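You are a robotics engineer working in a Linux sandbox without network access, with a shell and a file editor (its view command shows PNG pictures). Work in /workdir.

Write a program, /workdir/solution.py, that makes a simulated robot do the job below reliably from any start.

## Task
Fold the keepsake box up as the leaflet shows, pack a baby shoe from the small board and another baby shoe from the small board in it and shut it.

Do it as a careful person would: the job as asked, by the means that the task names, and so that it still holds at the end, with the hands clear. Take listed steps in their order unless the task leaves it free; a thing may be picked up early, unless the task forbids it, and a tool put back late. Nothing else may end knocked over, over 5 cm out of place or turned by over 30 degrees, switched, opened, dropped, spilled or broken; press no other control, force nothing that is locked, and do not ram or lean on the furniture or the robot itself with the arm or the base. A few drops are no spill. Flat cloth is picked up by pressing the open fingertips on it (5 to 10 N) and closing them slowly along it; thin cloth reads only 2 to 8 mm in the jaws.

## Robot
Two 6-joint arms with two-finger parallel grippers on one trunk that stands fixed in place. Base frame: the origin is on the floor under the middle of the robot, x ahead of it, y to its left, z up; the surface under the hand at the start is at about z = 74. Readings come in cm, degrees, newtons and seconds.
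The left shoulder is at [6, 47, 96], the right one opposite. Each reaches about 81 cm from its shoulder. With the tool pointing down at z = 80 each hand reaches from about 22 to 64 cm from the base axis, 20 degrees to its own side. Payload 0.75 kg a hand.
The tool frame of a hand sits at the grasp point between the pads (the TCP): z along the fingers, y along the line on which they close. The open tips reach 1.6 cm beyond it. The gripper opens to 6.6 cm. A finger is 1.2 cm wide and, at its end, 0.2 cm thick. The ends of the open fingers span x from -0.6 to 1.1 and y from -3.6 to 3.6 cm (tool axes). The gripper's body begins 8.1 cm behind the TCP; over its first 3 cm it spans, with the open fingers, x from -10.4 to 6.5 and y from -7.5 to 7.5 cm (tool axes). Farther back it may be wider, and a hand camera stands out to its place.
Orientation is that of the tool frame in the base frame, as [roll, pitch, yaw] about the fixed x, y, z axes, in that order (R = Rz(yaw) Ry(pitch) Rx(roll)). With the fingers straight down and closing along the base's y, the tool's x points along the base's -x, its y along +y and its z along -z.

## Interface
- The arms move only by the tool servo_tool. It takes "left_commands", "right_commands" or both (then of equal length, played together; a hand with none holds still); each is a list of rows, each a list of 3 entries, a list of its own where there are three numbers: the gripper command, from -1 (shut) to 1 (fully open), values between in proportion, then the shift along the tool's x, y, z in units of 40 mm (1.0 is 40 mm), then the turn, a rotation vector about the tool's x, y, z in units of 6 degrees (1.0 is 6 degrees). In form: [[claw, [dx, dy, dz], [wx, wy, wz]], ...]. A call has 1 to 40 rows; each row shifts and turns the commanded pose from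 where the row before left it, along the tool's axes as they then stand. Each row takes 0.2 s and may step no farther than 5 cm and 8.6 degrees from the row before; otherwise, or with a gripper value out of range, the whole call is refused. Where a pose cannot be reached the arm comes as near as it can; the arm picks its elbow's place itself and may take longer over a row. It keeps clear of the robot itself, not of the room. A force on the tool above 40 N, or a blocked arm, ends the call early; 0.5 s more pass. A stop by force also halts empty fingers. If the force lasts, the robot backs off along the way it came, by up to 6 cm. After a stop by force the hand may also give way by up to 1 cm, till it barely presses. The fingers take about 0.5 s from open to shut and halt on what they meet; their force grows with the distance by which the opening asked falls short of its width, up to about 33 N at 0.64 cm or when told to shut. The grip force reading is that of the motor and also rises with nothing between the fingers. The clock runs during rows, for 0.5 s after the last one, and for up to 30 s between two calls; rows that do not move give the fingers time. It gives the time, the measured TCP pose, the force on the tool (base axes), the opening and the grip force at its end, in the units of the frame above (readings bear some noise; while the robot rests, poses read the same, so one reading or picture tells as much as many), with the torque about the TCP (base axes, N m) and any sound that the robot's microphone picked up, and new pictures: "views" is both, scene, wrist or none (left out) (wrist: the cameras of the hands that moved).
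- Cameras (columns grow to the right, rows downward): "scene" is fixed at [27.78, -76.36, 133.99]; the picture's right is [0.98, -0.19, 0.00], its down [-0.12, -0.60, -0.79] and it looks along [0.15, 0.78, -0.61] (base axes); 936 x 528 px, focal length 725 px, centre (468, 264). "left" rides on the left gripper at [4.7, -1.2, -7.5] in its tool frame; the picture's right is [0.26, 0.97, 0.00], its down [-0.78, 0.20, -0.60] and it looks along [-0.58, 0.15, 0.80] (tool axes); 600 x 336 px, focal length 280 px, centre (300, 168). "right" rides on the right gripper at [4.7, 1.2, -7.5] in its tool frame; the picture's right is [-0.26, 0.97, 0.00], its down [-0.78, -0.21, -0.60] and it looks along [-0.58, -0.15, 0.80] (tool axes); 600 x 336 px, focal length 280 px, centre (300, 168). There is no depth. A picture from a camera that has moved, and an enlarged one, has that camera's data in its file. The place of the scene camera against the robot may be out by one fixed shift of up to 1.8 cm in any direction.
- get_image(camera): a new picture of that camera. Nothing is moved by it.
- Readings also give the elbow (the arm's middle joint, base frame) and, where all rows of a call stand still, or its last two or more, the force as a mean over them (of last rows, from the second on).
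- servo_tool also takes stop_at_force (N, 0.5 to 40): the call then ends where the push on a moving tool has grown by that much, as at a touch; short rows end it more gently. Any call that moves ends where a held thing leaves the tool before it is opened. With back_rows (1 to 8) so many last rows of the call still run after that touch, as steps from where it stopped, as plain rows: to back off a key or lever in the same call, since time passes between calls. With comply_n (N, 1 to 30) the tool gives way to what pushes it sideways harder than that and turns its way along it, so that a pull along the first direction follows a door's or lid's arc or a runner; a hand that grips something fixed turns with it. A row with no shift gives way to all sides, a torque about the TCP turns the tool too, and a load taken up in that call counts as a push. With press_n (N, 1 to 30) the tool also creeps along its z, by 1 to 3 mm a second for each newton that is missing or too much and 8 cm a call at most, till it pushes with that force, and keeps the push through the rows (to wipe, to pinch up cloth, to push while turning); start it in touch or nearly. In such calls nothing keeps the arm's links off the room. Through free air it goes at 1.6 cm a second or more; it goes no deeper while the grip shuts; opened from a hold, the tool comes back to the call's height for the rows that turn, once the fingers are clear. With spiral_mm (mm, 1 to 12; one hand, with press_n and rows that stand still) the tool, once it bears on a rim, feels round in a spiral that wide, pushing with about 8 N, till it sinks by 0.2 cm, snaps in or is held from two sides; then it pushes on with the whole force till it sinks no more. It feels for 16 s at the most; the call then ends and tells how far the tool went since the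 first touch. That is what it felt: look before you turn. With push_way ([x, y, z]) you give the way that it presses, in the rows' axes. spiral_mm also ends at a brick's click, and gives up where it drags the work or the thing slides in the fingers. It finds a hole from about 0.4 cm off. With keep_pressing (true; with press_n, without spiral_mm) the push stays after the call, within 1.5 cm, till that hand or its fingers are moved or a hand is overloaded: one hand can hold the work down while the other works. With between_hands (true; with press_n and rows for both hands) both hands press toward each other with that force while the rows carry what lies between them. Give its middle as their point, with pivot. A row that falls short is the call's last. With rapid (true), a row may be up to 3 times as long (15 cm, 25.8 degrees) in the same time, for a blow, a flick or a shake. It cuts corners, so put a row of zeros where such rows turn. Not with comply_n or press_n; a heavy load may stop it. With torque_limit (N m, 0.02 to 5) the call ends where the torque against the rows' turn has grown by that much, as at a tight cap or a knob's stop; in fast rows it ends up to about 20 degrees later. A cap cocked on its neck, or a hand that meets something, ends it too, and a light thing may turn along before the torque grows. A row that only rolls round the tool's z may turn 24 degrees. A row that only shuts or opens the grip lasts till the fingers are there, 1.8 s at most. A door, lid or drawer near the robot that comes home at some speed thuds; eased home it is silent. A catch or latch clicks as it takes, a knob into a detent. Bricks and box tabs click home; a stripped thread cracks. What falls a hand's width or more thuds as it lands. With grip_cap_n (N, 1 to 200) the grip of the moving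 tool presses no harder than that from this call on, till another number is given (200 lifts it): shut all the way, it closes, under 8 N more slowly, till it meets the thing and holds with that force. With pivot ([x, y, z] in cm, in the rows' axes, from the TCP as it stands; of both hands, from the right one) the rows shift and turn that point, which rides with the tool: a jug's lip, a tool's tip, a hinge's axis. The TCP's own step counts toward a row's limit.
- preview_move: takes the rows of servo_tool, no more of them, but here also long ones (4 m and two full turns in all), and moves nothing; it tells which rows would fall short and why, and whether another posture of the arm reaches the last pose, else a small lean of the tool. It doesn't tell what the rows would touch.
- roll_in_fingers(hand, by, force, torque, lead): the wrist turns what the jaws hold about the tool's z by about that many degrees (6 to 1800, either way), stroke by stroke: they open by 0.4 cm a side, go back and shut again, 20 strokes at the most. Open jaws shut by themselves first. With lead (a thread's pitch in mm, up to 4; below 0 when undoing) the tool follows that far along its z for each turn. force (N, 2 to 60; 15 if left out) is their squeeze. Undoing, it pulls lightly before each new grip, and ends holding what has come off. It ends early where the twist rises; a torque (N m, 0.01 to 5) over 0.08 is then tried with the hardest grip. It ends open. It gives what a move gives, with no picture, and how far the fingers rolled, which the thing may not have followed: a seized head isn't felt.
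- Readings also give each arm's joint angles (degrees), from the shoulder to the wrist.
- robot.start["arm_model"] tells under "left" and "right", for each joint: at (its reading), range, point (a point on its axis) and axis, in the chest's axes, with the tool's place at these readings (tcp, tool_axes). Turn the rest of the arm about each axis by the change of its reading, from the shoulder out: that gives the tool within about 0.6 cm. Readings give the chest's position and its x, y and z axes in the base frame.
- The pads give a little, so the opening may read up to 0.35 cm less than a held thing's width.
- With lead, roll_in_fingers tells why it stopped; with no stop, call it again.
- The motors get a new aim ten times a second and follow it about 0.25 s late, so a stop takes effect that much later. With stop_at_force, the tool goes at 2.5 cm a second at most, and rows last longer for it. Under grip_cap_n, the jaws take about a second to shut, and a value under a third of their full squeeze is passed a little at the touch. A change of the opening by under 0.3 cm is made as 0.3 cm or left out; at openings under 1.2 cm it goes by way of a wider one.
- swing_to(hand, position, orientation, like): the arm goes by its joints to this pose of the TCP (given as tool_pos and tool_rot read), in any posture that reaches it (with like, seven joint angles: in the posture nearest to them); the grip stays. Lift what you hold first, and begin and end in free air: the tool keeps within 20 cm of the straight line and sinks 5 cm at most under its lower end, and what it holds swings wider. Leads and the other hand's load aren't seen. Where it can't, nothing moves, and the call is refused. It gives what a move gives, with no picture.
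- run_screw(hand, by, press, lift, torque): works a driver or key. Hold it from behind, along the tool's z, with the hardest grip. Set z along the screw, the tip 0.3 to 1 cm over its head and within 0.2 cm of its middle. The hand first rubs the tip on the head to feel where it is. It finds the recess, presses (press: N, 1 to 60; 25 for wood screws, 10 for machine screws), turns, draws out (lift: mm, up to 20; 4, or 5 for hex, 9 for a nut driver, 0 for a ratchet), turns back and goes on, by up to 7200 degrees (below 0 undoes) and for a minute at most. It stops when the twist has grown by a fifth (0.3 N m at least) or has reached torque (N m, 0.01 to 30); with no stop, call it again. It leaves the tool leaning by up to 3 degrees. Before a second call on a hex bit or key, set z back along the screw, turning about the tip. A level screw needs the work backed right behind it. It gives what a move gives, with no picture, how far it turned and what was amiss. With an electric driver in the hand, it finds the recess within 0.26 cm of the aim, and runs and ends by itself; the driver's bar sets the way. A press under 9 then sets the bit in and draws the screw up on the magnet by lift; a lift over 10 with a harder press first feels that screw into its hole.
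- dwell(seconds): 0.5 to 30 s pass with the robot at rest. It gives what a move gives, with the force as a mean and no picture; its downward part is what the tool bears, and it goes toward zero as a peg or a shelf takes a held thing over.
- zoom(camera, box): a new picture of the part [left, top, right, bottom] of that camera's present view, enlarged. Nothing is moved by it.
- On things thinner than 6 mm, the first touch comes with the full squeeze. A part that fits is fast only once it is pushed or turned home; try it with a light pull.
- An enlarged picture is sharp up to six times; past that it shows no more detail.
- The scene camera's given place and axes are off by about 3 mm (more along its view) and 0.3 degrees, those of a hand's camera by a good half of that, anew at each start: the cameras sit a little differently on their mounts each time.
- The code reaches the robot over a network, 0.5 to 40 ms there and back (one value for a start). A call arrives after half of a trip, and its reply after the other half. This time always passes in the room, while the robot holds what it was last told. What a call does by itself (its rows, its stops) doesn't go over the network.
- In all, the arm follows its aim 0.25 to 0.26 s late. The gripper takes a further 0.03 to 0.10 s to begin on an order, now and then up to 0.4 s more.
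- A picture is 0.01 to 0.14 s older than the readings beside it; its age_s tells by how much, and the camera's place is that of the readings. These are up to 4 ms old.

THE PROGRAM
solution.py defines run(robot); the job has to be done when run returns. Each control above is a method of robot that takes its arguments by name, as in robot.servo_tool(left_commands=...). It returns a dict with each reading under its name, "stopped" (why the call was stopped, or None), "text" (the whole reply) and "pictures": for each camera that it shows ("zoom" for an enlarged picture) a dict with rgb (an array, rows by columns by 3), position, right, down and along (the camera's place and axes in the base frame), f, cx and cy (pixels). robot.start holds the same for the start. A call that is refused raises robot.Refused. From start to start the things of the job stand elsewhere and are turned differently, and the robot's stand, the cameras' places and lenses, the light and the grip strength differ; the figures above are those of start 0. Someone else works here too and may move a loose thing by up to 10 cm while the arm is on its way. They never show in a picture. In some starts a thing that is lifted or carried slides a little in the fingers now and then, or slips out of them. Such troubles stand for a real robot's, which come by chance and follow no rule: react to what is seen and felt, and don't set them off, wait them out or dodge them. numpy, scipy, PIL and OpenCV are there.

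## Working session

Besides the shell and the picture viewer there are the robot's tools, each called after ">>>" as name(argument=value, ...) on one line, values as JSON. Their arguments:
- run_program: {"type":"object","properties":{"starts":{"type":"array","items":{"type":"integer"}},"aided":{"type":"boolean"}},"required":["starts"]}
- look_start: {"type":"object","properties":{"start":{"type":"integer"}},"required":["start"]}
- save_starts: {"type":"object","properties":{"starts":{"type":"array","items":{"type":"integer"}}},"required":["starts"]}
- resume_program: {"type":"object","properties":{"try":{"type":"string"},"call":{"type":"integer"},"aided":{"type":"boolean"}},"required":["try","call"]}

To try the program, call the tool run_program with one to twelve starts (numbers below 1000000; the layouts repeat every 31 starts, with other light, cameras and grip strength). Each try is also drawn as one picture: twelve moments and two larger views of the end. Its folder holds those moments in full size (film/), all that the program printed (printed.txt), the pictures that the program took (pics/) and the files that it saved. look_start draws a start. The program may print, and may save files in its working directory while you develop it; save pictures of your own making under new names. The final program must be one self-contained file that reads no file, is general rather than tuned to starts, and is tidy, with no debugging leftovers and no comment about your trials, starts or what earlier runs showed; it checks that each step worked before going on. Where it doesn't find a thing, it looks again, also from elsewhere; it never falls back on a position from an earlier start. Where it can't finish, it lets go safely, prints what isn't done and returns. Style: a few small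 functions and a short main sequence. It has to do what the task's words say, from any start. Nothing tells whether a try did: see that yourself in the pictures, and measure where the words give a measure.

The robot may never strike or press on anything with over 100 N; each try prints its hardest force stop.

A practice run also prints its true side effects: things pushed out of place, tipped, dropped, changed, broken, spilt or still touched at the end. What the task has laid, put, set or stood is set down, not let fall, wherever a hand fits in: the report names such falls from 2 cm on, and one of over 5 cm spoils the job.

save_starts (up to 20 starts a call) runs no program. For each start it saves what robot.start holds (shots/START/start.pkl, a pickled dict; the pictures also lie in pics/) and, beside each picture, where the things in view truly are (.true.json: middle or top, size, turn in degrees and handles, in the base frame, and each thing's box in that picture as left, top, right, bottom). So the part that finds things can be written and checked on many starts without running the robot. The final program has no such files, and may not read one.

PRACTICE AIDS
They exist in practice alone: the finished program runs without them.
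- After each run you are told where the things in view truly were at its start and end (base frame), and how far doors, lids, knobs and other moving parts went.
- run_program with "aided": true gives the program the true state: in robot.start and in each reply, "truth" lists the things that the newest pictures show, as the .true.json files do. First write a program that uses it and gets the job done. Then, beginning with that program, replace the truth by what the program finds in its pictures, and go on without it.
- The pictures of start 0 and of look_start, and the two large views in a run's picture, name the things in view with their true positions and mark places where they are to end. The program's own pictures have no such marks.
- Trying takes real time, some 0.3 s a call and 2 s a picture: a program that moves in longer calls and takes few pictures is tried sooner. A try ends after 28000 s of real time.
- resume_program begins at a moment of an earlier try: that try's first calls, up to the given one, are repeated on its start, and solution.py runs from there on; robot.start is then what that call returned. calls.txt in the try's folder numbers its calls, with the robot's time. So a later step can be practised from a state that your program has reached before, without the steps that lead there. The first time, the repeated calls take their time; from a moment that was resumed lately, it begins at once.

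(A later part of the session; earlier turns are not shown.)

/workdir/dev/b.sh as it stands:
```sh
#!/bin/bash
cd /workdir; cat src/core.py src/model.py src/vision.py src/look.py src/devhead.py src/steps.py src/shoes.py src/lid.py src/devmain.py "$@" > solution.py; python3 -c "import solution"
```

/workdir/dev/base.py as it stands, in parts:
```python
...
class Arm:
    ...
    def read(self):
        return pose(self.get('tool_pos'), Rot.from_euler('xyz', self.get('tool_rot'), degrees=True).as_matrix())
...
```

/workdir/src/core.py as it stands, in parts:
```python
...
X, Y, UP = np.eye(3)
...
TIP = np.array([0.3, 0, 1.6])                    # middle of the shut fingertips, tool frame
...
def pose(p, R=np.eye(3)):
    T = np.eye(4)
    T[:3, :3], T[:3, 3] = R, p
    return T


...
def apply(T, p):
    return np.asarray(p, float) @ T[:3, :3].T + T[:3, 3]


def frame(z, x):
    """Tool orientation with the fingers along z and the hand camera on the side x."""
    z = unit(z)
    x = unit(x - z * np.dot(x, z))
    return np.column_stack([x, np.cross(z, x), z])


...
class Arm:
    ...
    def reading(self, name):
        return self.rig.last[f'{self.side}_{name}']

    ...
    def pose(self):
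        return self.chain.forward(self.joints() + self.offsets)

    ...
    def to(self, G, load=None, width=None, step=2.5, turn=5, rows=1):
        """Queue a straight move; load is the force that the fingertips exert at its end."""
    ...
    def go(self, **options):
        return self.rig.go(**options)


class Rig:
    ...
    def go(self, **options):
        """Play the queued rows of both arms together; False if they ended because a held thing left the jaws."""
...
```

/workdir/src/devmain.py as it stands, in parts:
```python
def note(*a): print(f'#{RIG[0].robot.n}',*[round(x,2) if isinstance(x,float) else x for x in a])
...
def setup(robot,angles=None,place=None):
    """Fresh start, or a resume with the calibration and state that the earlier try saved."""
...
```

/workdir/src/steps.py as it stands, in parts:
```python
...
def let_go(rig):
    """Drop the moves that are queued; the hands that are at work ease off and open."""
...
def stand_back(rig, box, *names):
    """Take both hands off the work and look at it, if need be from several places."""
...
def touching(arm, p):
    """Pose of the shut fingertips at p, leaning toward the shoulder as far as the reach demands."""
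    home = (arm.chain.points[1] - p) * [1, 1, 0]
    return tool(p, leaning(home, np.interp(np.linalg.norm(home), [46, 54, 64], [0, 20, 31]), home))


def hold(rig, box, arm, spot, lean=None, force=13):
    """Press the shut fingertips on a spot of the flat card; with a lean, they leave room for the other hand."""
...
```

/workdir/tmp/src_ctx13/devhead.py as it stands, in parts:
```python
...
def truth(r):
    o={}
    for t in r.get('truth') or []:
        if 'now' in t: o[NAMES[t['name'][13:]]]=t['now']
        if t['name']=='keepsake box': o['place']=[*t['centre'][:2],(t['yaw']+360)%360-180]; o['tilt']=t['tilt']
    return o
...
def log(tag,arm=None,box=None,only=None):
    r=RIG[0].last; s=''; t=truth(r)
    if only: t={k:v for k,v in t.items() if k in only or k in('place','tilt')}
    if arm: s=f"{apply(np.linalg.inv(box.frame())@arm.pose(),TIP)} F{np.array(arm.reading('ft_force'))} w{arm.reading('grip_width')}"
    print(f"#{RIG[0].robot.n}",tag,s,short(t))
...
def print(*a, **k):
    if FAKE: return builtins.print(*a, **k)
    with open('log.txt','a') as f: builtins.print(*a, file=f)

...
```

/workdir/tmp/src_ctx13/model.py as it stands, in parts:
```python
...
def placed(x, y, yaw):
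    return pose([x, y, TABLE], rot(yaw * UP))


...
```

View /workdir/tmp/a.png

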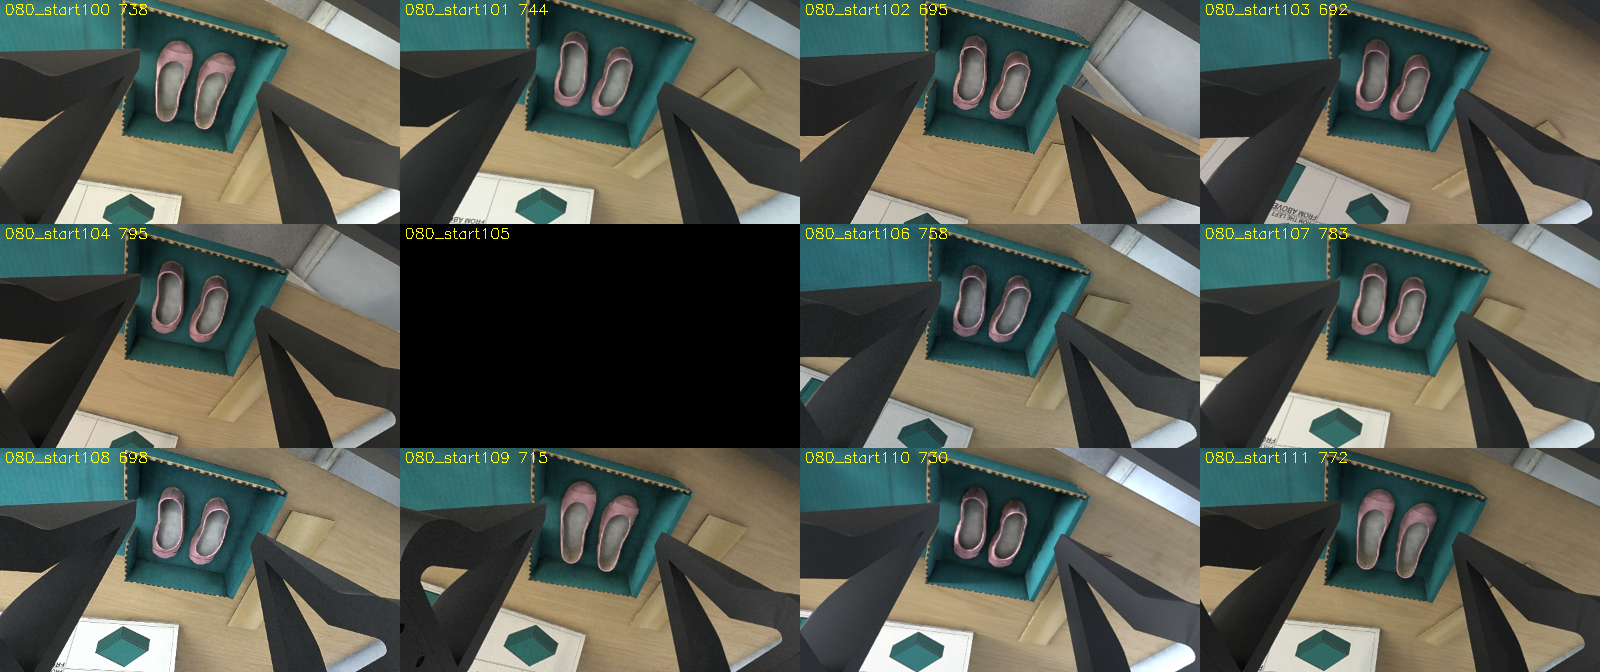

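```bash
cd /workdir; sed -n 1,75p runs/086_start541/log.txt | cut -c1-190 | grep -v "look approach"; echo; grep -n "" runs/086_start104/log.txt | awk -F'[#: ]' '($3>=55 && $3<=95) || ($3>=570 && $3<=690)' | cut -c1-190; cat runs/086_start104/log.txt | head -1
```

```text
#20 calibrated 984 0.98 [ 38.1  -8.5 -13.9] [-0.6 -0.  -0.1  0.8  1.8 -3.1] [ 1.   0.3 -0.3 -2.3 -0.4  0. ]
#24 look stand_back [145, 203] [ 38.1  -8.6 -14. ] moved [ 0.  -0.1 -0.1] err [-0.3 -0.1  0. ]
#32 drag [-1.4 -0.8 -0. ] [ 0.8 -0.5  0. ] [ 6.4 -3.   7. ] [-9.3 -2.  21.3] [0. 0. 0.] [0. 0. 0.] [38.4, -8.6, -14.0]
#33 drag [-0.2 -0.3  0. ] [ 0.9 -0.5  0. ] [5.1 1.9 9.3] [-10.7  -0.2  23.5] [-4.8 -2.8  0. ] [ 2.7 -1.8  0. ] [38.1, -8.7, -12.0]
#34 drag [ 0.8  0.3 -0. ] [-0.1  0.  -0. ] [2.7 2.  8.4] [-3.4  1.5  1.8] [-5.5 -3.8  0. ] [ 5.9 -3.6  0. ] [38.1, -8.9, -9.0]
#35 drag [1.  0.4 0. ] [-0.3  0.2  0. ] [-0.1  0.4  4.9] [-2.5  1.4  6.8] [-2.6 -2.8  0. ] [ 5.6 -3.5  0. ] [38.0, -9.0, -8.0]
#36 drag [ 0.6  0.2 -0. ] [-0.3  0.2  0. ] [-1.5 -0.5  2.9] [-0.9  1.8 11.4] [ 0.9 -1.6  0. ] [ 4.6 -2.9  0. ] [38.1, -9.0, -8.0]
#37 drag [ 0.2 -0.1  0. ] [-0.3  0.2  0. ] [-3.4 -1.   5.2] [ 1.8  0.9 14.1] [ 3.1 -0.8  0. ] [ 3.6 -2.3  0. ] [38.1, -9.0, -9.0]
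#41 look stand_back [133, 197] [37.9 -9.  -8.2] moved [ 2.9 -0.  -8.2] err [-0.2 -0.   0.8]
#49 drag [-1.1 -0.5 -0. ] [-0.1 -0.1  0. ] [ 5.1 -3.   7.2] [ 1.7 -1.2 19.1] [0. 0. 0.] [0. 0. 0.] [38.0, -9.0, -8.0]
#50 drag [-0.4 -0.3 -0. ] [-0.1 -0.  -0. ] [6.1 0.6 8.3] [ 2.4  1.8 11.1] [-3.8 -1.8  0. ] [-0.4 -0.3  0. ] [37.6, -9.0, -8.0]
#51 drag [ 0.  -0.1 -0. ] [-0.1 -0.  -0. ] [6.  3.  9.7] [ 4.6  0.5 11.5] [-5.3 -2.7  0. ] [-0.8 -0.4  0. ] [37.6, -9.0, -8.0]
#55 look stand_back [135, 200] [37.3 -9.1 -7. ] moved [ 2.3 -0.1 -7. ] err [-0.2 -0.1 -0. ]
#63 drag [-1.3 -0.7 -0. ] [ 0. -0. -0.] [ 5.7 -1.4  8.4] [ 0.  -1.2 18.6] [0. 0. 0.] [0. 0. 0.] [37.4, -9.0, -7.0]
#64 drag [-0.4 -0.3 -0. ] [ 0. -0.  0.] [ 5.9  2.4 10.3] [ 0.8 -1.5 20.3] [-4.7 -2.5  0. ] [ 0.1 -0.   0. ] [37.3, -9.0, -7.0]
#65 drag [ 0. -0. -0.] [ 0. -0.  0.] [ 6.5  1.7 10.1] [-2.3 -1.5 19.8] [-6.2 -3.5  0. ] [ 0.2 -0.   0. ] [37.3, -9.0, -7.0]
#69 look stand_back [127, 204] [37.1 -9.1 -6.4] moved [ 2.1 -0.1 -6.4] err [-0.2 -0.   0.6]
#77 drag [-1.  -0.9 -0. ] [0. 0. 0.] [ 5.3 -2.   7.8] [ 2.1  0.2 17.2] [0. 0. 0.] [0. 0. 0.] [37.1, -9.1, -6.0]
#78 drag [ 0.1 -0.3 -0. ] [0.1 0.1 0. ] [3.7 1.1 7.6] [ 0.3  0.4 15.1] [-3.6 -3.1  0. ] [0.1 0.1 0. ] [37.0, -9.1, -6.0]
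#79 drag [ 0.9  0.1 -0. ] [ 0.   0.1 -0. ] [0.6 1.8 4.8] [-1.7 -1.4 16.4] [-3.4 -4.2  0. ] [0.3 0.3 0. ] [37.0, -9.1, -6.0]
#80 drag [ 1.   0.2 -0. ] [ 0.  0. -0.] [-0.7  0.6  3.1] [-0.2 -1.5 14.1] [-0.4 -3.7  0. ] [0.5 0.5 0. ] [37.0, -9.1, -6.0]
#81 drag [-0.3 -0.4 -0. ] [ 0.1  0.  -0. ] [-0.4  0.5  0.2] [-2.5 -2.8 10.9] [ 3.  -2.9  0. ] [0.6 0.6 0. ] [37.0, -9.1, -6.0]
#82 drag [ 0.1 -0.3 -0. ] [ 0.1  0.  -0. ] [-1.2  2.1  1. ] [-3.3 -2.8 12.2] [ 2.1 -4.4  0. ] [0.9 0.8 0. ] [37.0, -9.1, -6.0]
#86 look stand_back [156, 200] [36.9 -9.2 -5.6] moved [ 1.9 -0.2 -5.6] err [-0.2 -0.1  0.4]
#94 drag [-1.  -0.7 -0. ] [-0.   0.1 -0. ] [ 5.9 -2.   6.3] [ 1.5 -2.4 20.9] [0. 0. 0.] [0. 0. 0.] [36.9, -9.0, -6.0]
#95 drag [-0.3 -0.4 -0. ] [-0.   0.1  0. ] [6.1 1.  9.5] [ 0.4 -1.7 19.4] [-3.6 -2.3  0. ] [-0.   0.2  0. ] [36.9, -9.0, -6.0]
#96 drag [ 0.5  0.  -0. ] [-0.   0.1 -0. ] [2.9 4.  7.3] [ 0.2 -1.4 17.9] [-4.7 -3.9  0. ] [-0.1  0.5  0. ] [36.9, -9.0, -6.0]
#97 drag [ 0.9  0.4 -0. ] [-0.   0.1 -0. ] [0.  1.1 2.3] [ 0.9 -1.7 18.5] [-3.  -3.8  0. ] [-0.1  0.7  0. ] [36.9, -9.0, -6.0]
#98 drag [ 0.9  0.3 -0. ] [ 0.   0.1 -0. ] [-1.5  0.4  3.5] [-0.4 -1.4 16. ] [ 0.2 -2.3  0. ] [-0.1  1.   0. ] [36.9, -9.0, -6.0]
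#99 drag [ 0.4  0.1 -0. ] [ 0.   0.1 -0. ] [-2.7 -0.9  4. ] [-0.7 -2.4 13.1] [ 3.3 -1.1  0. ] [-0.1  1.2  0. ] [36.9, -9.0, -6.0]
#103 look stand_back [140, 204] [36.7 -9.1 -5.1] moved [ 1.7 -0.1 -5.1] err [-0.2 -0.1  0.9]
#111 drag [-1.2 -0.6 -0. ] [-0.   0.1  0. ] [ 5.4 -1.9  7.5] [ 1.5 -0.7 20.5] [0. 0. 0.] [0. 0. 0.] [36.8, -9.1, -5.0]
#112 drag [-0.7 -0.4 -0. ] [-0.   0.1  0. ] [ 6.8  1.7 11.2] [ 1.1 -1.  20.7] [-4.1 -2.   0. ] [-0.1  0.2  0. ] [36.8, -9.1, -5.0]
#113 drag [ 0.3 -0.  -0. ] [-0.   0.1  0. ] [ 6.1  3.2 11.6] [ 2.9  0.1 17.6] [-6.6 -3.5  0. ] [-0.1  0.5  0. ] [36.8, -9.1, -5.0]
#117 look stand_back [143, 211] [36.6 -9.2 -4.9] moved [ 1.6 -0.2 -4.9] err [-0.2 -0.1  0.1]
#125 drag [-1.1 -0.5 -0. ] [-0.   0.1  0. ] [ 6.5 -2.9  8.1] [ 1.1 -0.7 20.6] [0. 0. 0.] [0. 0. 0.] [36.8, -9.1, -5.0]
#126 drag [-0.7 -0.4 -0. ] [-0.   0.1  0. ] [5.5 1.4 9.7] [ 0.  -2.5 18.4] [-3.9 -1.8  0. ] [-0.1  0.5  0. ] [36.8, -9.1, -5.0]
#127 drag [-0.  -0.1 -0. ] [-0.   0.1 -0. ] [ 7.2  1.7 11.2] [-1.1 -1.5 18.5] [-6.5 -3.4  0. ] [-0.1  1.   0. ] [36.8, -9.1, -5.0]
#131 look stand_back [146, 212] [36.6 -9.2 -4.6] moved [ 1.6 -0.2 -4.6] err [-0.2 -0.1  0.4]
#131 TROUBLE the box does not slide into place
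#135 look stand_back [155, 206] [36.6 -9.2 -4.6] moved [ 0. -0. -0.] err [-0.2 -0.1  0.4] far wall:0>0(0)
#143 drag [-1.  -0.6 -0. ] [-0.   0.1 -0. ] [ 4.7 -3.5  7.3] [-3.  -4.8 20.2] [0. 0. 0.] [0. 0. 0.] [36.7, -9.2, -5.0]
#144 drag [-0.4 -0.5 -0. ] [-0.   0.1  0. ] [ 5.3 -0.6  8.1] [-4.3 -4.6 21.4] [-3.5 -2.2  0. ] [-0.1  0.4  0. ] [36.7, -9.2, -5.0]
#145 drag [ 0.5 -0.  -0. ] [-0.   0.1 -0. ] [2.7 3.8 5.2] [-2.9 -5.2 20.8] [-4.8 -4.   0. ] [-0.3  0.9  0. ] [36.7, -9.2, -5.0]
#146 drag [ 0.9  0.3 -0. ] [-0.   0.1 -0. ] [0.2 1.3 2.6] [-5.1 -7.4 19.7] [-3.  -4.1  0. ] [-0.5  1.3  0. ] [36.7, -9.2, -5.0]
#147 drag [0.9 0.2 0. ] [-0.   0.1 -0. ] [-2.9  2.4  4.5] [-3.5 -6.4 18. ] [ 0.2 -3.1  0. ] [-0.6  1.8  0. ] [36.7, -9.2, -5.0]
#148 drag [-0.5 -0.4 -0. ] [-0.   0.1 -0. ] [-0.2  0.8  1.2] [-2.3 -6.3 18.3] [ 3.2 -2.3  0. ] [-0.8  2.2  0. ] [36.7, -9.2, -5.0]
#152 look stand_back [131, 212] [36.7 -9.2 -4.3] moved [ 1.7 -0.2 -4.3] err [-0.1 -0.1  0.7]
#160 drag [-1.2 -0.5 -0. ] [-0.2  0.1 -0. ] [ 5.9 -2.4  8.2] [ 2.9 -0.4 13.9] [0. 0. 0.] [0. 0. 0.] [36.7, -9.2, -5.0]
#161 drag [-0.6 -0.4 -0. ] [-0.2  0.1 -0. ] [ 6.8 -1.1 10.2] [ 4.  -0.1 13.8] [-4.1 -1.9  0. ] [-0.7  0.3  0. ] [36.7, -9.2, -5.0]
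#162 drag [-0.1 -0.2 -0. ] [-0.1  0.1  0. ] [ 5.9  2.6 11.1] [ 4.1 -1.6 16.1] [-6.3 -3.4  0. ] [-1.5  0.6  0. ] [36.6, -9.2, -4.0]
#166 look stand_back [135, 200] [36.4 -9.3 -4. ] moved [ 1.4 -0.3 -4. ] err [-0.2 -0.1  0. ]
#174 drag [-1.  -0.4 -0. ] [-0.1  0.3 -0. ] [ 4.9 -2.8  8.1] [-3.6 -4.8 21.5] [0. 0. 0.] [0. 0. 0.] [36.5, -9.2, -4.0]
#175 drag [-0.7 -0.4 -0. ] [-0.1  0.3 -0. ] [ 6.4  0.2 10.5] [-2.8 -6.3 22.3] [-3.4 -1.5  0. ] [-0.4  0.9  0. ] [36.5, -9.2, -4.0]
#176 drag [-0.4 -0.3 -0. ] [-0.1  0.3 -0. ] [ 6.3  2.9 12.1] [-2.8 -6.8 19.1] [-5.8 -3.   0. ] [-0.7  1.9  0. ] [36.5, -9.2, -4.0]
#177 drag [ 0.1  0.  -0. ] [-0.1  0.3 -0. ] [ 6.3  3.2 12.2] [-2.  -6.1 19.1] [-7.  -3.9  0. ] [-1.1  2.8  0. ] [36.5, -9.2, -4.0]
#181 look stand_back [135, 211] [36.4 -9.3 -3.5] moved [ 1.4 -0.3 -3.5] err [-0.1 -0.1  0.5]
#189 drag [-1.  -0.3 -0. ] [-0.2  0.3  0. ] [ 5.1 -3.3  7.7] [ 2.1 -2.7 20.1] [0. 0. 0.] [0. 0. 0.] [36.5, -9.2, -4.0]
#190 drag [-0.8 -0.3 -0. ] [-0.2  0.3  0. ] [ 7.3 -1.6 11.7] [ 1.4 -3.8 22.6] [-3.5 -1.   0. ] [-0.6  0.9  0. ] [36.5, -9.2, -4.0]
#191 drag [-0.7 -0.3 -0. ] [-0.2  0.3 -0. ] [ 8.6  1.7 15. ] [ 3.5 -2.9 20. ] [-6.4 -2.1  0. ] [-1.2  1.9  0. ] [36.5, -9.2, -4.0]
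#192 drag [-0.6 -0.3 -0. ] [-0.2  0.3 -0. ] [ 9.6  5.1 15.9] [ 1.4 -4.9 20.8] [-8.7 -3.1  0. ] [-1.8  2.8  0. ] [36.5, -9.2, -4.0]
#193 drag [-0.5 -0.2 -0. ] [-0.1  0.3 -0. ] [ 9.6  5.6 19.5] [ 2.1 -6.6 20.8] [-10.9  -4.    0. ] [-2.3  3.8  0. ] [36.4, -9.2, -4.0]
#194 drag [ 0.1  0.1 -0. ] [-0.1  0.3 -0. ] [ 8.4  6.8 19.7] [ 2.1 -8.6 18.6] [-12.   -4.8   0. ] [-2.7  4.8  0. ] [36.3, -9.2, -4.0]
#198 look stand_back [136, 212] [36.1 -9.3 -3. ] moved [ 1.1 -0.3 -3. ] err [-0.2 -0.1  0. ]

16:#56 look stand_back [142, 149] [35.2 -9.  -0.6] moved [ 0.2 -0.  -0.6] err [-0.3  0.5 -0.6]
17:#60 look approach [28, 141] [35.4 -9.  -0.7] moved [ 0.2  0.  -0.2] err [-0.1  0.5 -0.7]
18:#63 look action [137] [35.2 -8.8 -0.5] moved [-0.2  0.1  0.2] err [-0.4  0.8 -0.5]
19:#64 down [11.4 -3.1  1.3] F[-9.5 -8.9 24.4] w6.3  [35.6, -9.6, 0.0]
20:#65 push [11.1 -3.2  1.3] F[10.7  1.1 16.3] w6.59  [35.6, -9.6, 0.0]
21:#66 LOST 0.6 4 0 11 ahead1.20 g0.72 [ 9.2 -2.   1.3] F[ 0.2 -1.  -0.6] w6.59  [35.6, -9.6, 0.0]
22:#66 TROUBLE the finger slipped off the far wall
23:#72 look stand_back [93, 148] [34.4 -7.5 -0.3] moved [-0.8  1.4  0.2] err [-0.2  0.5 -0.3] far wall:0>0(0)
24:#76 look approach [45, 149] [34.4 -7.6 -0.3] moved [-0.  -0.1  0. ] err [-0.2  0.4 -0.3]
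25:#80 drag [-0.1 -0.6 -0. ] [ 0.4 -0.5 -0. ] [-7.5 13.3 26.2] [-0.1  1.6  8.5] [0. 0. 0.] [0. 0. 0.] [35.2, -9.0, -1.0]
26:#81 drag [-0.2 -0.4 -0. ] [ 0.3 -0.4 -0. ] [-1.7  6.1 14.3] [-0.9  3.9  7.1] [-0.4 -2.   0. ] [ 1.4 -1.9  0. ] [35.3, -9.2, -1.0]
27:#82 drag [-0.2 -0.3 -0. ] [ 0.3 -0.3  0. ] [-0.5  5.6  9.6] [-2.4  2.8  8.7] [-1.1 -3.3  0. ] [ 2.4 -3.2  0. ] [35.3, -9.3, -1.0]
28:#86 look stand_back [139, 145] [35.1 -8.9 -0.7] moved [ 0.1  0.1 -0.7] err [-0.3  0.5  0.3]
29:#90 look approach [27, 141] [35.3 -8.9 -0.8] moved [ 0.2  0.1 -0.1] err [-0.1  0.5  0.2]
30:#93 look action [135] [35.  -8.8 -0.7] moved [-0.2  0.1  0.2] err [-0.4  0.7  0.3]
31:#94 down [11.5 -3.2  1.1] F[-8.2 -6.9 21.9] w6.31  [35.4, -9.5, -1.0]
32:#95 push [11.2 -3.3  1. ] F[12.2  2.2 13.8] w6.59  [35.4, -9.5, -1.0]
149:#575 look stand_back [123, 158] [32.2  6.3  8.9] moved [ 0.2 -0.2  0.9] err [-0.1  0.2 -0.1]
150:#579 look approach [24, 119] [32.2  6.3  8.5] moved [ 0.1  0.1 -0.5] err [-0.1  0.2 -0.5]
151:#582 look action [145] [32.4  6.3  9. ] moved [ 0.2 -0.1  0.5] err [ 0.   0.4 -0. ]
152:#583 down [  0.2 -31.3   0.8] F[-1.9 -2.4 20.4] w6.59  [32.4, 5.9, 9.0]
153:#584 push [ -0.1 -28.7   1.1] F[ 1.4  1.4 15.4] w6.55  [32.4, 5.9, 9.0]
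154:#585 LOST 0.7 4 0 11 ahead1.64 g0.99 [ -0.  -28.6   1.3] F[ 0.5  0.  -2.1] w6.58  [32.4, 5.9, 9.0]
155:#585 TROUBLE the finger slipped off the flap
156:#591 look stand_back [86, 129] [31.3  7.8  8.1] moved [-1.1  1.6 -0.9] err [-0.2  0.1  0.1] flap:0>2(0)
157:#591 carry left 8.15 33.81 [31.3  7.8  8.1] [32.   6.5  8. ]
158:#595 look approach [62, 118] [31.3  7.8  7.9] moved [ 0.   0.  -0.1] err [-0.2  0.1 -0.1]
159:#602 look stand_back [120, 122] [31.6  6.6  7.5] moved [-0.4  0.1 -0.5] err [-0.3  0.1 -0.5]
160:#606 look approach [21, 99] [31.6  6.8  7.4] moved [-0.   0.2 -0.1] err [-0.3  0.3 -0.6]
161:#609 look action [111] [31.8  6.7  7.6] moved [ 0.1 -0.1  0.2] err [-0.1  0.4 -0.4]
162:#610 down [  0.2 -31.2   0.8] F[-4.5 -2.7 23.1] w6.59  [31.9, 6.4, 8.0]
163:#611 push [  0.  -28.8   1.1] F[ 2.6  1.1 10.8] w6.55  [31.9, 6.4, 8.0]
164:#612 LOST 0.7 4 0 11 ahead1.43 g0.86 [ -0.  -28.8   1.1] F[ 0.2  0.2 -1.1] w6.58  [31.9, 6.4, 8.0]
165:#612 TROUBLE the finger slipped off the flap
166:#618 look stand_back [98, 129] [30.7  8.5  6.6] moved [-1.1  1.8 -1. ] err [-0.2  0.2 -0.4] flap:2>2(0)
167:#618 carry left 8.15 33.81 [30.7  8.5  6.6] [32.   6.5  8. ]
168:#622 look approach [62, 126] [30.3  8.5  6.7] moved [-0.3 -0.   0.1] err [-0.6  0.2 -0.3]
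169:#629 look stand_back [126, 132] [32.   6.5  7.9] moved [ 0.   0.  -0.1] err [-0.2  0.1 -0.1]
170:#633 look approach [26, 93] [32.1  6.6  7.6] moved [ 0.1  0.1 -0.3] err [-0.1  0.2 -0.4]
171:#636 look action [115] [32.1  6.7  8. ] moved [-0.   0.1  0.4] err [-0.1  0.4 -0. ]
172:#637 down [  0.1 -31.3   0.8] F[-4.9 -2.6 23.7] w6.59  [32.2, 6.3, 8.0]
173:#638 push [ -0.  -28.9   1.1] F[ 1.2 -0.9 14.5] w6.57  [32.2, 6.3, 8.0]
174:#639 LOST 0.7 4 0 11 ahead1.44 g0.86 [  0.  -28.8   1.2] F[-0.3  0.  -1.6] w6.58  [32.2, 6.3, 8.0]
175:#639 TROUBLE the finger slipped off the flap
176:#645 look stand_back [102, 122] [31.   8.2  7.3] moved [-1.1  1.5 -0.7] err [-0.2  0.1  0.3] flap:2>1(0)
177:#645 carry left 8.15 33.81 [31.   8.2  7.3] [32.   6.5  8. ]
178:#649 look approach [65, 120] [31.   8.3  7.1] moved [ 0.1  0.  -0.2] err [-0.2  0.2  0.1]
179:#656 look stand_back [109, 128] [32.   6.4  8.1] moved [-0.  -0.1  0.1] err [-0.1  0.2  0.1]
180:#660 look approach [30, 96] [32.1  6.3  7.6] moved [ 0.1 -0.1 -0.4] err [ 0.   0.1 -0.4]
181:#663 look action [118] [32.   6.5  8.2] moved [-0.1  0.2  0.5] err [-0.2  0.3  0.2]
182:#664 down [  0.1 -31.2   0.8] F[-2.2 -1.8 17.8] w6.59  [32.2, 6.2, 8.0]
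183:#665 push [  0.1 -30.4   0.8] F[ 2.1 -8.1 10.8] w6.59  [32.2, 6.2, 8.0]
184:#685 walked g0.34 [ -0.5 -29.9   1.7] F[-1.3 -8.3  0.2] w6.59 flap=11 [32.2, 6.2, 8.0]
#20 calibrated 995 0.95 [48.  -8.8 -9.7] [-0.6 -0.3  0.1  1.4  0.7 -2.6] [-2.7 -2.8  2.8 10.1 -3.2 -1.7]
```

```bash
cd /workdir; grep -n "def meet_edge" -A62 src/steps.py; grep -n "def drag" -A24 src/steps.py
```

```text
228:def meet_edge(arm, tip, moves):
229-    """Bring the fingertip against a flat panel's edge, or under a raised one; gives the moves that remain."""
230-    start, out = tip.angle(), tip.box.frame()[:3, :3] @ tip.out
231-    if start >= 15:
232-        moves = [[*move[:4], 0, max(move[5], .8), move[6]] for move in moves if move[0] > max(5, start - 20)]
233-        G = tip.at(*moves[0][:4], -1.5, moves[0][6])
234-        hover(arm, G, tip.opening()).to(G, step=1.5).go()
235-        return moves
236-    G = tip.at(0, 4, 0, 11, -1)
237-    press(hover(arm, G, OPEN), G, 1.5).go(); log('down', arm, tip.box, [tip.name])
238-    tip.drop = tip.corner(arm.pose())[2] - TABLE
239-    arm.to(tip.at(0, 4, 0, 11, 0), load=-2 * out - 2 * UP, step=.3).stay(load=-8 * out - 2 * UP, rows=3)
240-    arm.stay(load=-8 * out - 8 * UP, rows=4).go(); log('push', arm, tip.box, list(tip.shares(0)))
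241-    return moves
242-
243-
244-def leave_edge(arm, tip, peak, tilt, roll, aside):
245-    """Go back with a bent panel until it has sprung to rest, and take the finger off it."""
246-    for angle in np.linspace(peak, springback(peak) - 10 - 30 * (tip.name == 'inner'), 7)[1:]:
247-        G = tip.at(angle, tilt, roll, 0, np.clip(angle / 60 - .7, 0, 1), aside)
248-        arm.to(G, load=0, width=tip.opening(), step=1.2)
249-    withdraw(arm).go()
250-    tip.box.angles.update({panel: springback(share) for panel, share in tip.shares(peak).items()})
251-
252-
253-def raise_panel(box, arm, name, lean, along, stages):
254-    """Walk one fingertip under the edge of a panel that lies on the table, and swing the panel up.
255-
256-    The corners of the fingertip lift the cut edge in turn by friction, while the hand rolls to and fro,
257-    until the finger is under the card.
258-    """
259-    tip, single, before, gone = Fingertip(box, name, lean, along), name != 'inner', dict(box.angles), 0
260-    walk = [(angle * 5.5 / tip.span / (1 if single else 1.63), *rest) for angle, *rest in WALK_UNDER]
261-    for angle, tilt, roll, yaw, push, inset, aside in meet_edge(arm, tip, between(walk + stages)):
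262-        G = tip.at(angle, tilt, roll, yaw, inset + gone * min(1, push / 4), aside)
263-        out, normal = np.array([tip.out, UP]) @ box.frame(name)[:3, :3].T
264-        load = np.interp(angle, [0, 40, 135, 150], [0, 4, 4, 13 if single else 4]) * normal - push * out
265-        axes = [normal, out] if angle > 90 and single else [normal]
266-        arm.follow(G, axes, load=load, width=tip.opening(), step=.8, turn=3, rows=2).go()
267-        ahead = (push > 3) * (tip.corner(G) - tip.corner(arm.pose())) @ out * (not FAKE)
268-        gone += .6 * ahead
269-        if ahead > .65 or gone > 2.6:
270-            log(f'LOST {angle:.1f} {tilt:.0f} {roll:.0f} {yaw:.0f} ahead{ahead:.2f} g{gone:.2f}', arm, box, list(tip.shares(0)))
271-            box.angles.update(before)
272-            raise Failure(f'the finger slipped off the {name}')
273-        if single and np.isclose(angle, walk[-1][0]):      # the way gone so far is a slide of the box
274-            log(f'walked g{gone:.2f}', arm, box, [name])
275-            box.place[:2] -= (gone - .2) * (box.frame()[:3, :3] @ tip.out)[:2]
276-            gone = .2
277-    for _ in range(4 * single):     # a crease that is held sets further
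278-        arm.follow(G, axes, rows=8).go()
279-    log(f'peak{angle:.0f} g{gone:.2f} lead{arm.lead@normal:.2f}', arm, box, list(tip.shares(0)))
280-    leave_edge(arm, tip, angle, tilt, roll, aside)
281-
282-
283-def fold_wall(rig, box, side):
284-    """Raise a side wall, and bend it so far over that it springs back to upright."""
285-    left, right = rig.arms
286-    name = f'{side} wall'
287-    arm, other, place, spot = {'far': (right, left, [35, -9, 0], (0, 1.5)),
288-                               'near': (left, right, [40.5, -8.2, -12], (1, -2))}[side]
289-
290-    def action(count):
97:def drag(rig, box, place):
98-    """Slide the flat box to a place under the fingertips of both hands."""
99-    halfway = placed(*(box.place + place) / 2)
100-    for arm, v in zip(rig.arms, (11, -19)):
101-        hold(rig, box, arm, (np.clip(36 - apply(halfway, v * Y)[0], -4, 4), v), force=15)
102-    spots = [apply(np.linalg.inv(box.frame()) @ arm.pose(), TIP) for arm in rig.arms]
103-    start, change = box.place, place - box.place
104-    count = int(max(np.linalg.norm(change[:2]) / 3, abs(change[2]) / 8)) + 1
105-    pulls = np.zeros((2, 3))
106-    for share in np.arange(1, count + 6) / count:
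107-        box.place = start + min(share, 1) * change
108-        goals = apply(box.frame(), spots)
109-        for arm, p, pull in zip(rig.arms, goals, pulls):
110-            arm.to(touching(arm, p), load=pull - 15 * UP, rows=4)
111-        rig.go()
112-        misses = (goals - [apply(arm.pose(), TIP) for arm in rig.arms]) * [1, 1, 0]
113-        note('drag', *misses, *[np.array(a.reading('ft_force')) for a in rig.arms], *pulls, truth(rig.last).get('place'))
114-        if share >= 1 and np.abs(misses).max() < .3:
115-            break
116-        pulls = np.clip(pulls + 3.5 * misses, -12, 12)
117-
118-
119-def carry(rig, box, place):
120-    """Take a side wall in the jaws of the hand that reaches it best, and slide the box to a place."""
121-    def strain(choice):
```

```bash
cd /workdir; cat > tmp/st.py <<'E'
import glob,re,numpy as np
np.set_printoptions(precision=1,suppress=True,linewidth=200)
def arrs(l): return [np.array([float(x) for x in re.split('[ ,]+',a.strip())]) for a in re.findall(r'\[([-\d\., ]+)\]',l)]
for d in sorted(glob.glob('runs/078*')+glob.glob('runs/086*')+glob.glob('runs/077*')):
    L=open(d+'/log.txt').read().split('\n')
    c=arrs([l for l in L if 'calibrated' in l][0])
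    downs=[arrs(l) for l in L if ' down ' in l]
    looks=[l for l in L if 'look stand_back' in l or ' drag ' in l]
    nd=sum(' drag ' in a and ' drag ' not in b for a,b in zip(looks,looks[1:]))
    print(d[5:].ljust(13),'L',c[1],'R',c[2],'down',np.array([a[0][2] for a in downs]),'drags',nd,'lost',sum('LOST' in l for l in L))
E
python3 tmp/st.py
```

```text
077_start1    L [ 1.7  0.7 -0.9 -4.1 -1.3 -1.8] R [ 1.   0.6 -0.9 -2.2 -1.1  0.8] down [0.2 0.1 0.1 0.9 0.9 0.9 0.8 0.2 0.2 0.2] drags 2 lost 0
077_start11   L [-0.8 -0.3 -0.   1.4  0.6 -2.8] R [-2.9 -2.3  2.2 10.1 -3.  -1.8] down [0.9 0.5 0.4 1.2 1.1 0.8 0.6 0.7] drags 2 lost 0
077_start13   L [ 0.3 -0.1 -0.2 -1.8  1.   0.7] R [ 0.5  0.   0.1  0.4 -1.8 -1.5] down [0.2 0.4 0.4 0.8 0.8 0.7 0.7 0.2 0.2 0.3] drags 3 lost 0
077_start17   L [-1.   0.1 -0.5  3.6 -2.   1.4] R [-1.4  0.1 -0.5  1.6  1.1  1.5] down [0.3 0.2 0.2 1.  0.9 0.9 0.7 0.4 0.3 0.3] drags 5 lost 0
077_start18   L [-0.8  0.  -0.4  1.9 -1.9 -1.8] R [ 0.2  0.5 -0.8 -0.5 -2.5  4. ] down [0.3 0.4 0.3 0.9 0.8 0.8 0.8 0.3 0.4 0.3 0.2] drags 2 lost 1
077_start19   L [ 0.2  0.1 -0.8  0.3  0.8 -0.2] R [ 0.7  0.2 -0.1 -2.6  0.6  0.8] down [0.3 0.3 0.3 1.  0.3 0.2 0.3] drags 3 lost 0
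077_start2    L [ 1.   0.1 -0.7 -1.1 -1.1 -1.7] R [-0.2  0.  -0.4 -1.3  2.  -0.8] down [0.4 0.4 0.4 0.8 0.8 0.8 0.7 0.4 0.3 0.3] drags 5 lost 1
077_start20   L [ 0.6  0.   0.1 -1.1  1.5  0.5] R [ 1.2  0.4 -0.  -2.8  1.2  0.8] down [0.1 0.5 0.3 0.9 0.8 0.8 0.1 0.3 0.2 0.1] drags 2 lost 1
077_start21   L [ 0.7  0.7 -0.9 -1.9  1.4  2. ] R [ 0.3 -0.2  0.3 -1.3  0.8 -3. ] down [ 0.4 -0.   0.   0.9  0.4  0.4  0.3] drags 4 lost 0
077_start23   L [-0.4  0.1 -0.8  0.2  0.4  0.8] R [ 0.7 -0.1  0.  -1.9 -1.5 -0.5] down [0.5 0.2 0.2 0.9 0.5 0.4 0.4] drags 3 lost 0
077_start3    L [-0.6  0.2 -0.3  2.2 -1.1 -0.7] R [-1.5 -0.  -0.4  4.  -0.3  1. ] down [0.4 0.1 0.1 1.  0.3 0.3 0.3] drags 2 lost 0
077_start9    L [-0.3 -0.6  0.4  2.6 -1.1  0.7] R [-0.8 -0.1 -0.3  1.2  1.9  1.8] down [0.4 0.3] drags 2 lost 0
078_start1    L [ 1.8  0.5 -0.6 -4.1 -1.4 -1.6] R [ 1.1  0.6 -1.  -2.2 -1.   0.8] down [0.2 0.1 0.2 0.9 0.8 0.2 0.2 0.2] drags 2 lost 0
078_start2    L [ 1.   0.1 -0.7 -1.  -1.1 -1.7] R [-0.2  0.1 -0.5 -1.3  2.1 -0.8] down [0.3 0.3 0.3 1.1 1.1 1.1 1.1 0.3 0.3 0.3] drags 5 lost 0
078_start22   L [-0.2  0.5 -0.5 -1.3  2.2 -2.7] R [-0.5 -0.3  0.1  2.9 -0.4 -0.8] down [0.5 0.3 0.2 1.2 1.1 1.1 1.  0.4 0.4 0.4] drags 2 lost 0
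078_start24   L [ 0.7  0.8 -0.7 -3.5  0.9  0.4] R [-0.4  0.3 -1.1  2.6  0.1  1.5] down [0.3 0.1 0.1 1.5 1.5 1.5 0.4 0.2 0.3] drags 2 lost 0
078_start25   L [ 0.1 -0.3  0.4  0.8 -0.2  2.5] R [-0.4  0.1 -0.3  0.6  2.6 -2.3] down [0.3 0.3 0.3 0.9 0.3 0.3 0.3] drags 2 lost 1
078_start26   L [-0.   0.6 -1.   0.2  1.4 -0.7] R [ 0.5 -0.   0.3 -1.3  0.2 -0.1] down [0.2 0.1 0.1 0.8 0.8 0.8 0.7 0.2 0.4 0.1 0.1] drags 2 lost 1
078_start27   L [-0.6 -0.6  0.8  1.   0.4 -2.9] R [ 1.6  0.5 -0.7 -3.4  0.3  3.7] down [0.2 0.4 0.3 0.9 0.8 0.3 0.2 0.2] drags 2 lost 1
078_start28   L [ 0.4  0.3 -1.2  0.7 -1.3  2.3] R [-1.1 -0.2  0.3  1.1  1.  -1.7] down [0.2 0.2 0.3 0.3 0.8 0.6 0.2 0.2 0.2] drags 2 lost 2
078_start29   L [-0.5 -0.1 -0.4  2.2 -0.4  2.6] R [-1.5 -0.6  0.4  3.1  0.6  0.7] down [0.5 0.4 0.4 1.1 0.5 0.4 0.4 0.4] drags 2 lost 2
078_start30   L [ 0.4 -0.2 -0.   0.1 -0.6  2.1] R [-1.6 -0.4  0.2  3.2  1.5  0.4] down [0.5 0.3 0.4 0.9 0.8 0.5 0.4 0.4] drags 2 lost 0
078_start4    L [ 1.7  1.  -0.9 -5.8  0.4  0. ] R [ 0.7  1.  -1.8 -1.4  2.5  4.6] down [0.2 0.2 0.2 0.6 0.6 0.6 0.5 0.2 0.2 0.2 0.2] drags 2 lost 1
078_start9    L [-0.3 -0.5  0.2  2.6 -1.   0.4] R [-0.8 -0.2 -0.2  1.2  1.8  2. ] down [0.4 0.4 0.5 0.8 0.8 0.7 0.7 0.4 0.1 0.3] drags 2 lost 1
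086_start104  L [-0.6 -0.3  0.1  1.4  0.7 -2.6] R [-2.7 -2.8  2.8 10.1 -3.2 -1.7] down [1.3 1.1 0.5 0.4 0.9 1.  0.7 0.8 0.8 0.8 0.8] drags 3 lost 4
086_start105  L [-1.3 -0.6  0.9  1.3 -0.3  0.1] R [ 0.4  0.4 -1.1  0.4 -0.8 -1.5] down [0.3 0.6 0.4 0.8 0.8 0.8 0.8 0.3 0.3 0.3] drags 3 lost 0
086_start507  L [-1.5 -0.3 -0.   1.5  0.6 -2.9] R [-3.5 -1.   0.6 10.2 -2.4 -2.9] down [0.4 0.5 0.5 0.7 0.7 0.7 0.7 0.4 0.2 0.3] drags 2 lost 0
086_start515  L [ 0.2  0.5 -1.2  0.4  1.   0. ] R [ 0.7  0.1  0.1 -2.6  0.4  0.5] down [0.2 0.1 0.2 0.9 0.9 0.8 0.8 0.2 0.2 0.2] drags 2 lost 0
086_start521  L [-0.  -0.2  0.3  0.7 -0.2  2.5] R [-0.4 -0.1 -0.   0.6  2.3 -2.4] down [0.3 0.3 0.3 1.2 1.1 0.4 0.3 0.3] drags 2 lost 0
086_start531  L [ 1.8  1.4 -1.3 -5.8  0.5  0.2] R [ 0.6  1.  -1.7 -1.4  2.5  4.5] down [ 0.2 -0.  -0.1  1.2  1.2  1.1  1.1  0.2  0.3  0.2  0.2] drags 2 lost 1
086_start535  L [-1.   0.2 -0.6  1.1  2.1 -0.4] R [ 1.3  0.4 -1.  -1.3 -1.1  0.7] down [0.3 0.3 0.3 0.9 0.8 0.4 0.3 0.3] drags 2 lost 0
086_start540  L [ 0.2 -0.  -0.3 -1.8  1.2  0.4] R [ 0.5  0.1 -0.1  0.4 -1.6 -1.6] down [0.2 0.4 0.4 1.  0.8 0.2 0.2 0.2] drags 4 lost 0
086_start541  L [-0.6 -0.  -0.1  0.8  1.8 -3.1] R [ 1.   0.3 -0.3 -2.3 -0.4  0. ] down [0.3 0.4 0.4 0.8 0.8 0.8 0.8 0.3 0.2 0.2] drags 11 lost 0
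086_start545  L [-0.7 -0.  -0.1  1.9 -2.2 -2. ] R [ 0.2  0.3 -0.5 -0.5 -2.7  4.2] down [0.3 0.3 0.2 1.2 0.3 0.3 0.2] drags 1 lost 0
086_start551  L [ 0.7  0.6 -0.7 -3.4  1.   0.7] R [-0.2  0.5 -1.1  2.6  0.1  1.5] down [0.1 0.3 0.2 1.1 1.1 1.  1.  0.2 0.3 0.3] drags 1 lost 0
086_start573  L [-1.3  0.  -0.1  3.3  2.1 -2. ] R [ 0.9 -0.1 -0.  -1.8  1.  -0.6] down [0.5 0.3 0.2 0.5 0.4 0.4 0.4] drags 2 lost 0
```

```bash
cd /workdir; cat > src/x8.py <<'E'
def drag2(rig, box, place, force):
    halfway = placed(*(box.place + place) / 2)
    for arm, v in zip(rig.arms, (11, -19)):
        hold(rig, box, arm, (np.clip(36 - apply(halfway, v * Y)[0], -4, 4), v), force=force)
    spots = [apply(np.linalg.inv(box.frame()) @ arm.pose(), TIP) for arm in rig.arms]
    note('held', *spots, *[np.array(a.reading('ft_force')) for a in rig.arms])
    start, change = box.place, place - box.place
    count = int(max(np.linalg.norm(change[:2]) / 3, abs(change[2]) / 8)) + 1
    pulls = np.zeros((2, 3)); T0 = rig.robot.known['place']
    for share in np.arange(1, count + 6) / count:
        box.place = start + min(share, 1) * change
        goals = apply(box.frame(), spots)
        for arm, p, pull in zip(rig.arms, goals, pulls):
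            arm.to(touching(arm, p), load=pull - force * UP, rows=4)
        rig.go()
        misses = (goals - [apply(arm.pose(), TIP) for arm in rig.arms])
        print(' ', np.round(misses[0], 2).tolist(), np.round(misses[1], 2).tolist(), *[np.array(a.reading('ft_force')) for a in rig.arms], pulls[0][:2], pulls[1][:2], truth(rig.last).get('place'))
        misses *= [1, 1, 0]
        if share >= 1 and np.abs(misses).max() < .3:
            break
        pulls = np.clip(pulls + 3.5 * misses, -12, 12)
    tips = [apply(arm.pose(), TIP) for arm in rig.arms]
    stand_back(rig, box)
    print('RESULT force', force, 'to', place, 'got', box.place, *[f'| asked {(g - apply(placed(*start), s))[:2]} slip {(t - apply(box.frame(), s))[:2]}' for g, t, s in zip(goals, tips, spots)])

def run(robot):
    rig, box = setup(robot)
    stand_back(rig, box)
    for force in (15, 22):
        for place in ([35, -9, 0], [39, -8.6, -12]):
            try: drag2(rig, box, np.array(place, float), force)
            except Failure as e: print('TROUBLE', e); let_go(rig); stand_back(rig, box)
E
dev/b.sh src/x8.py
```

```text
(no output)
```

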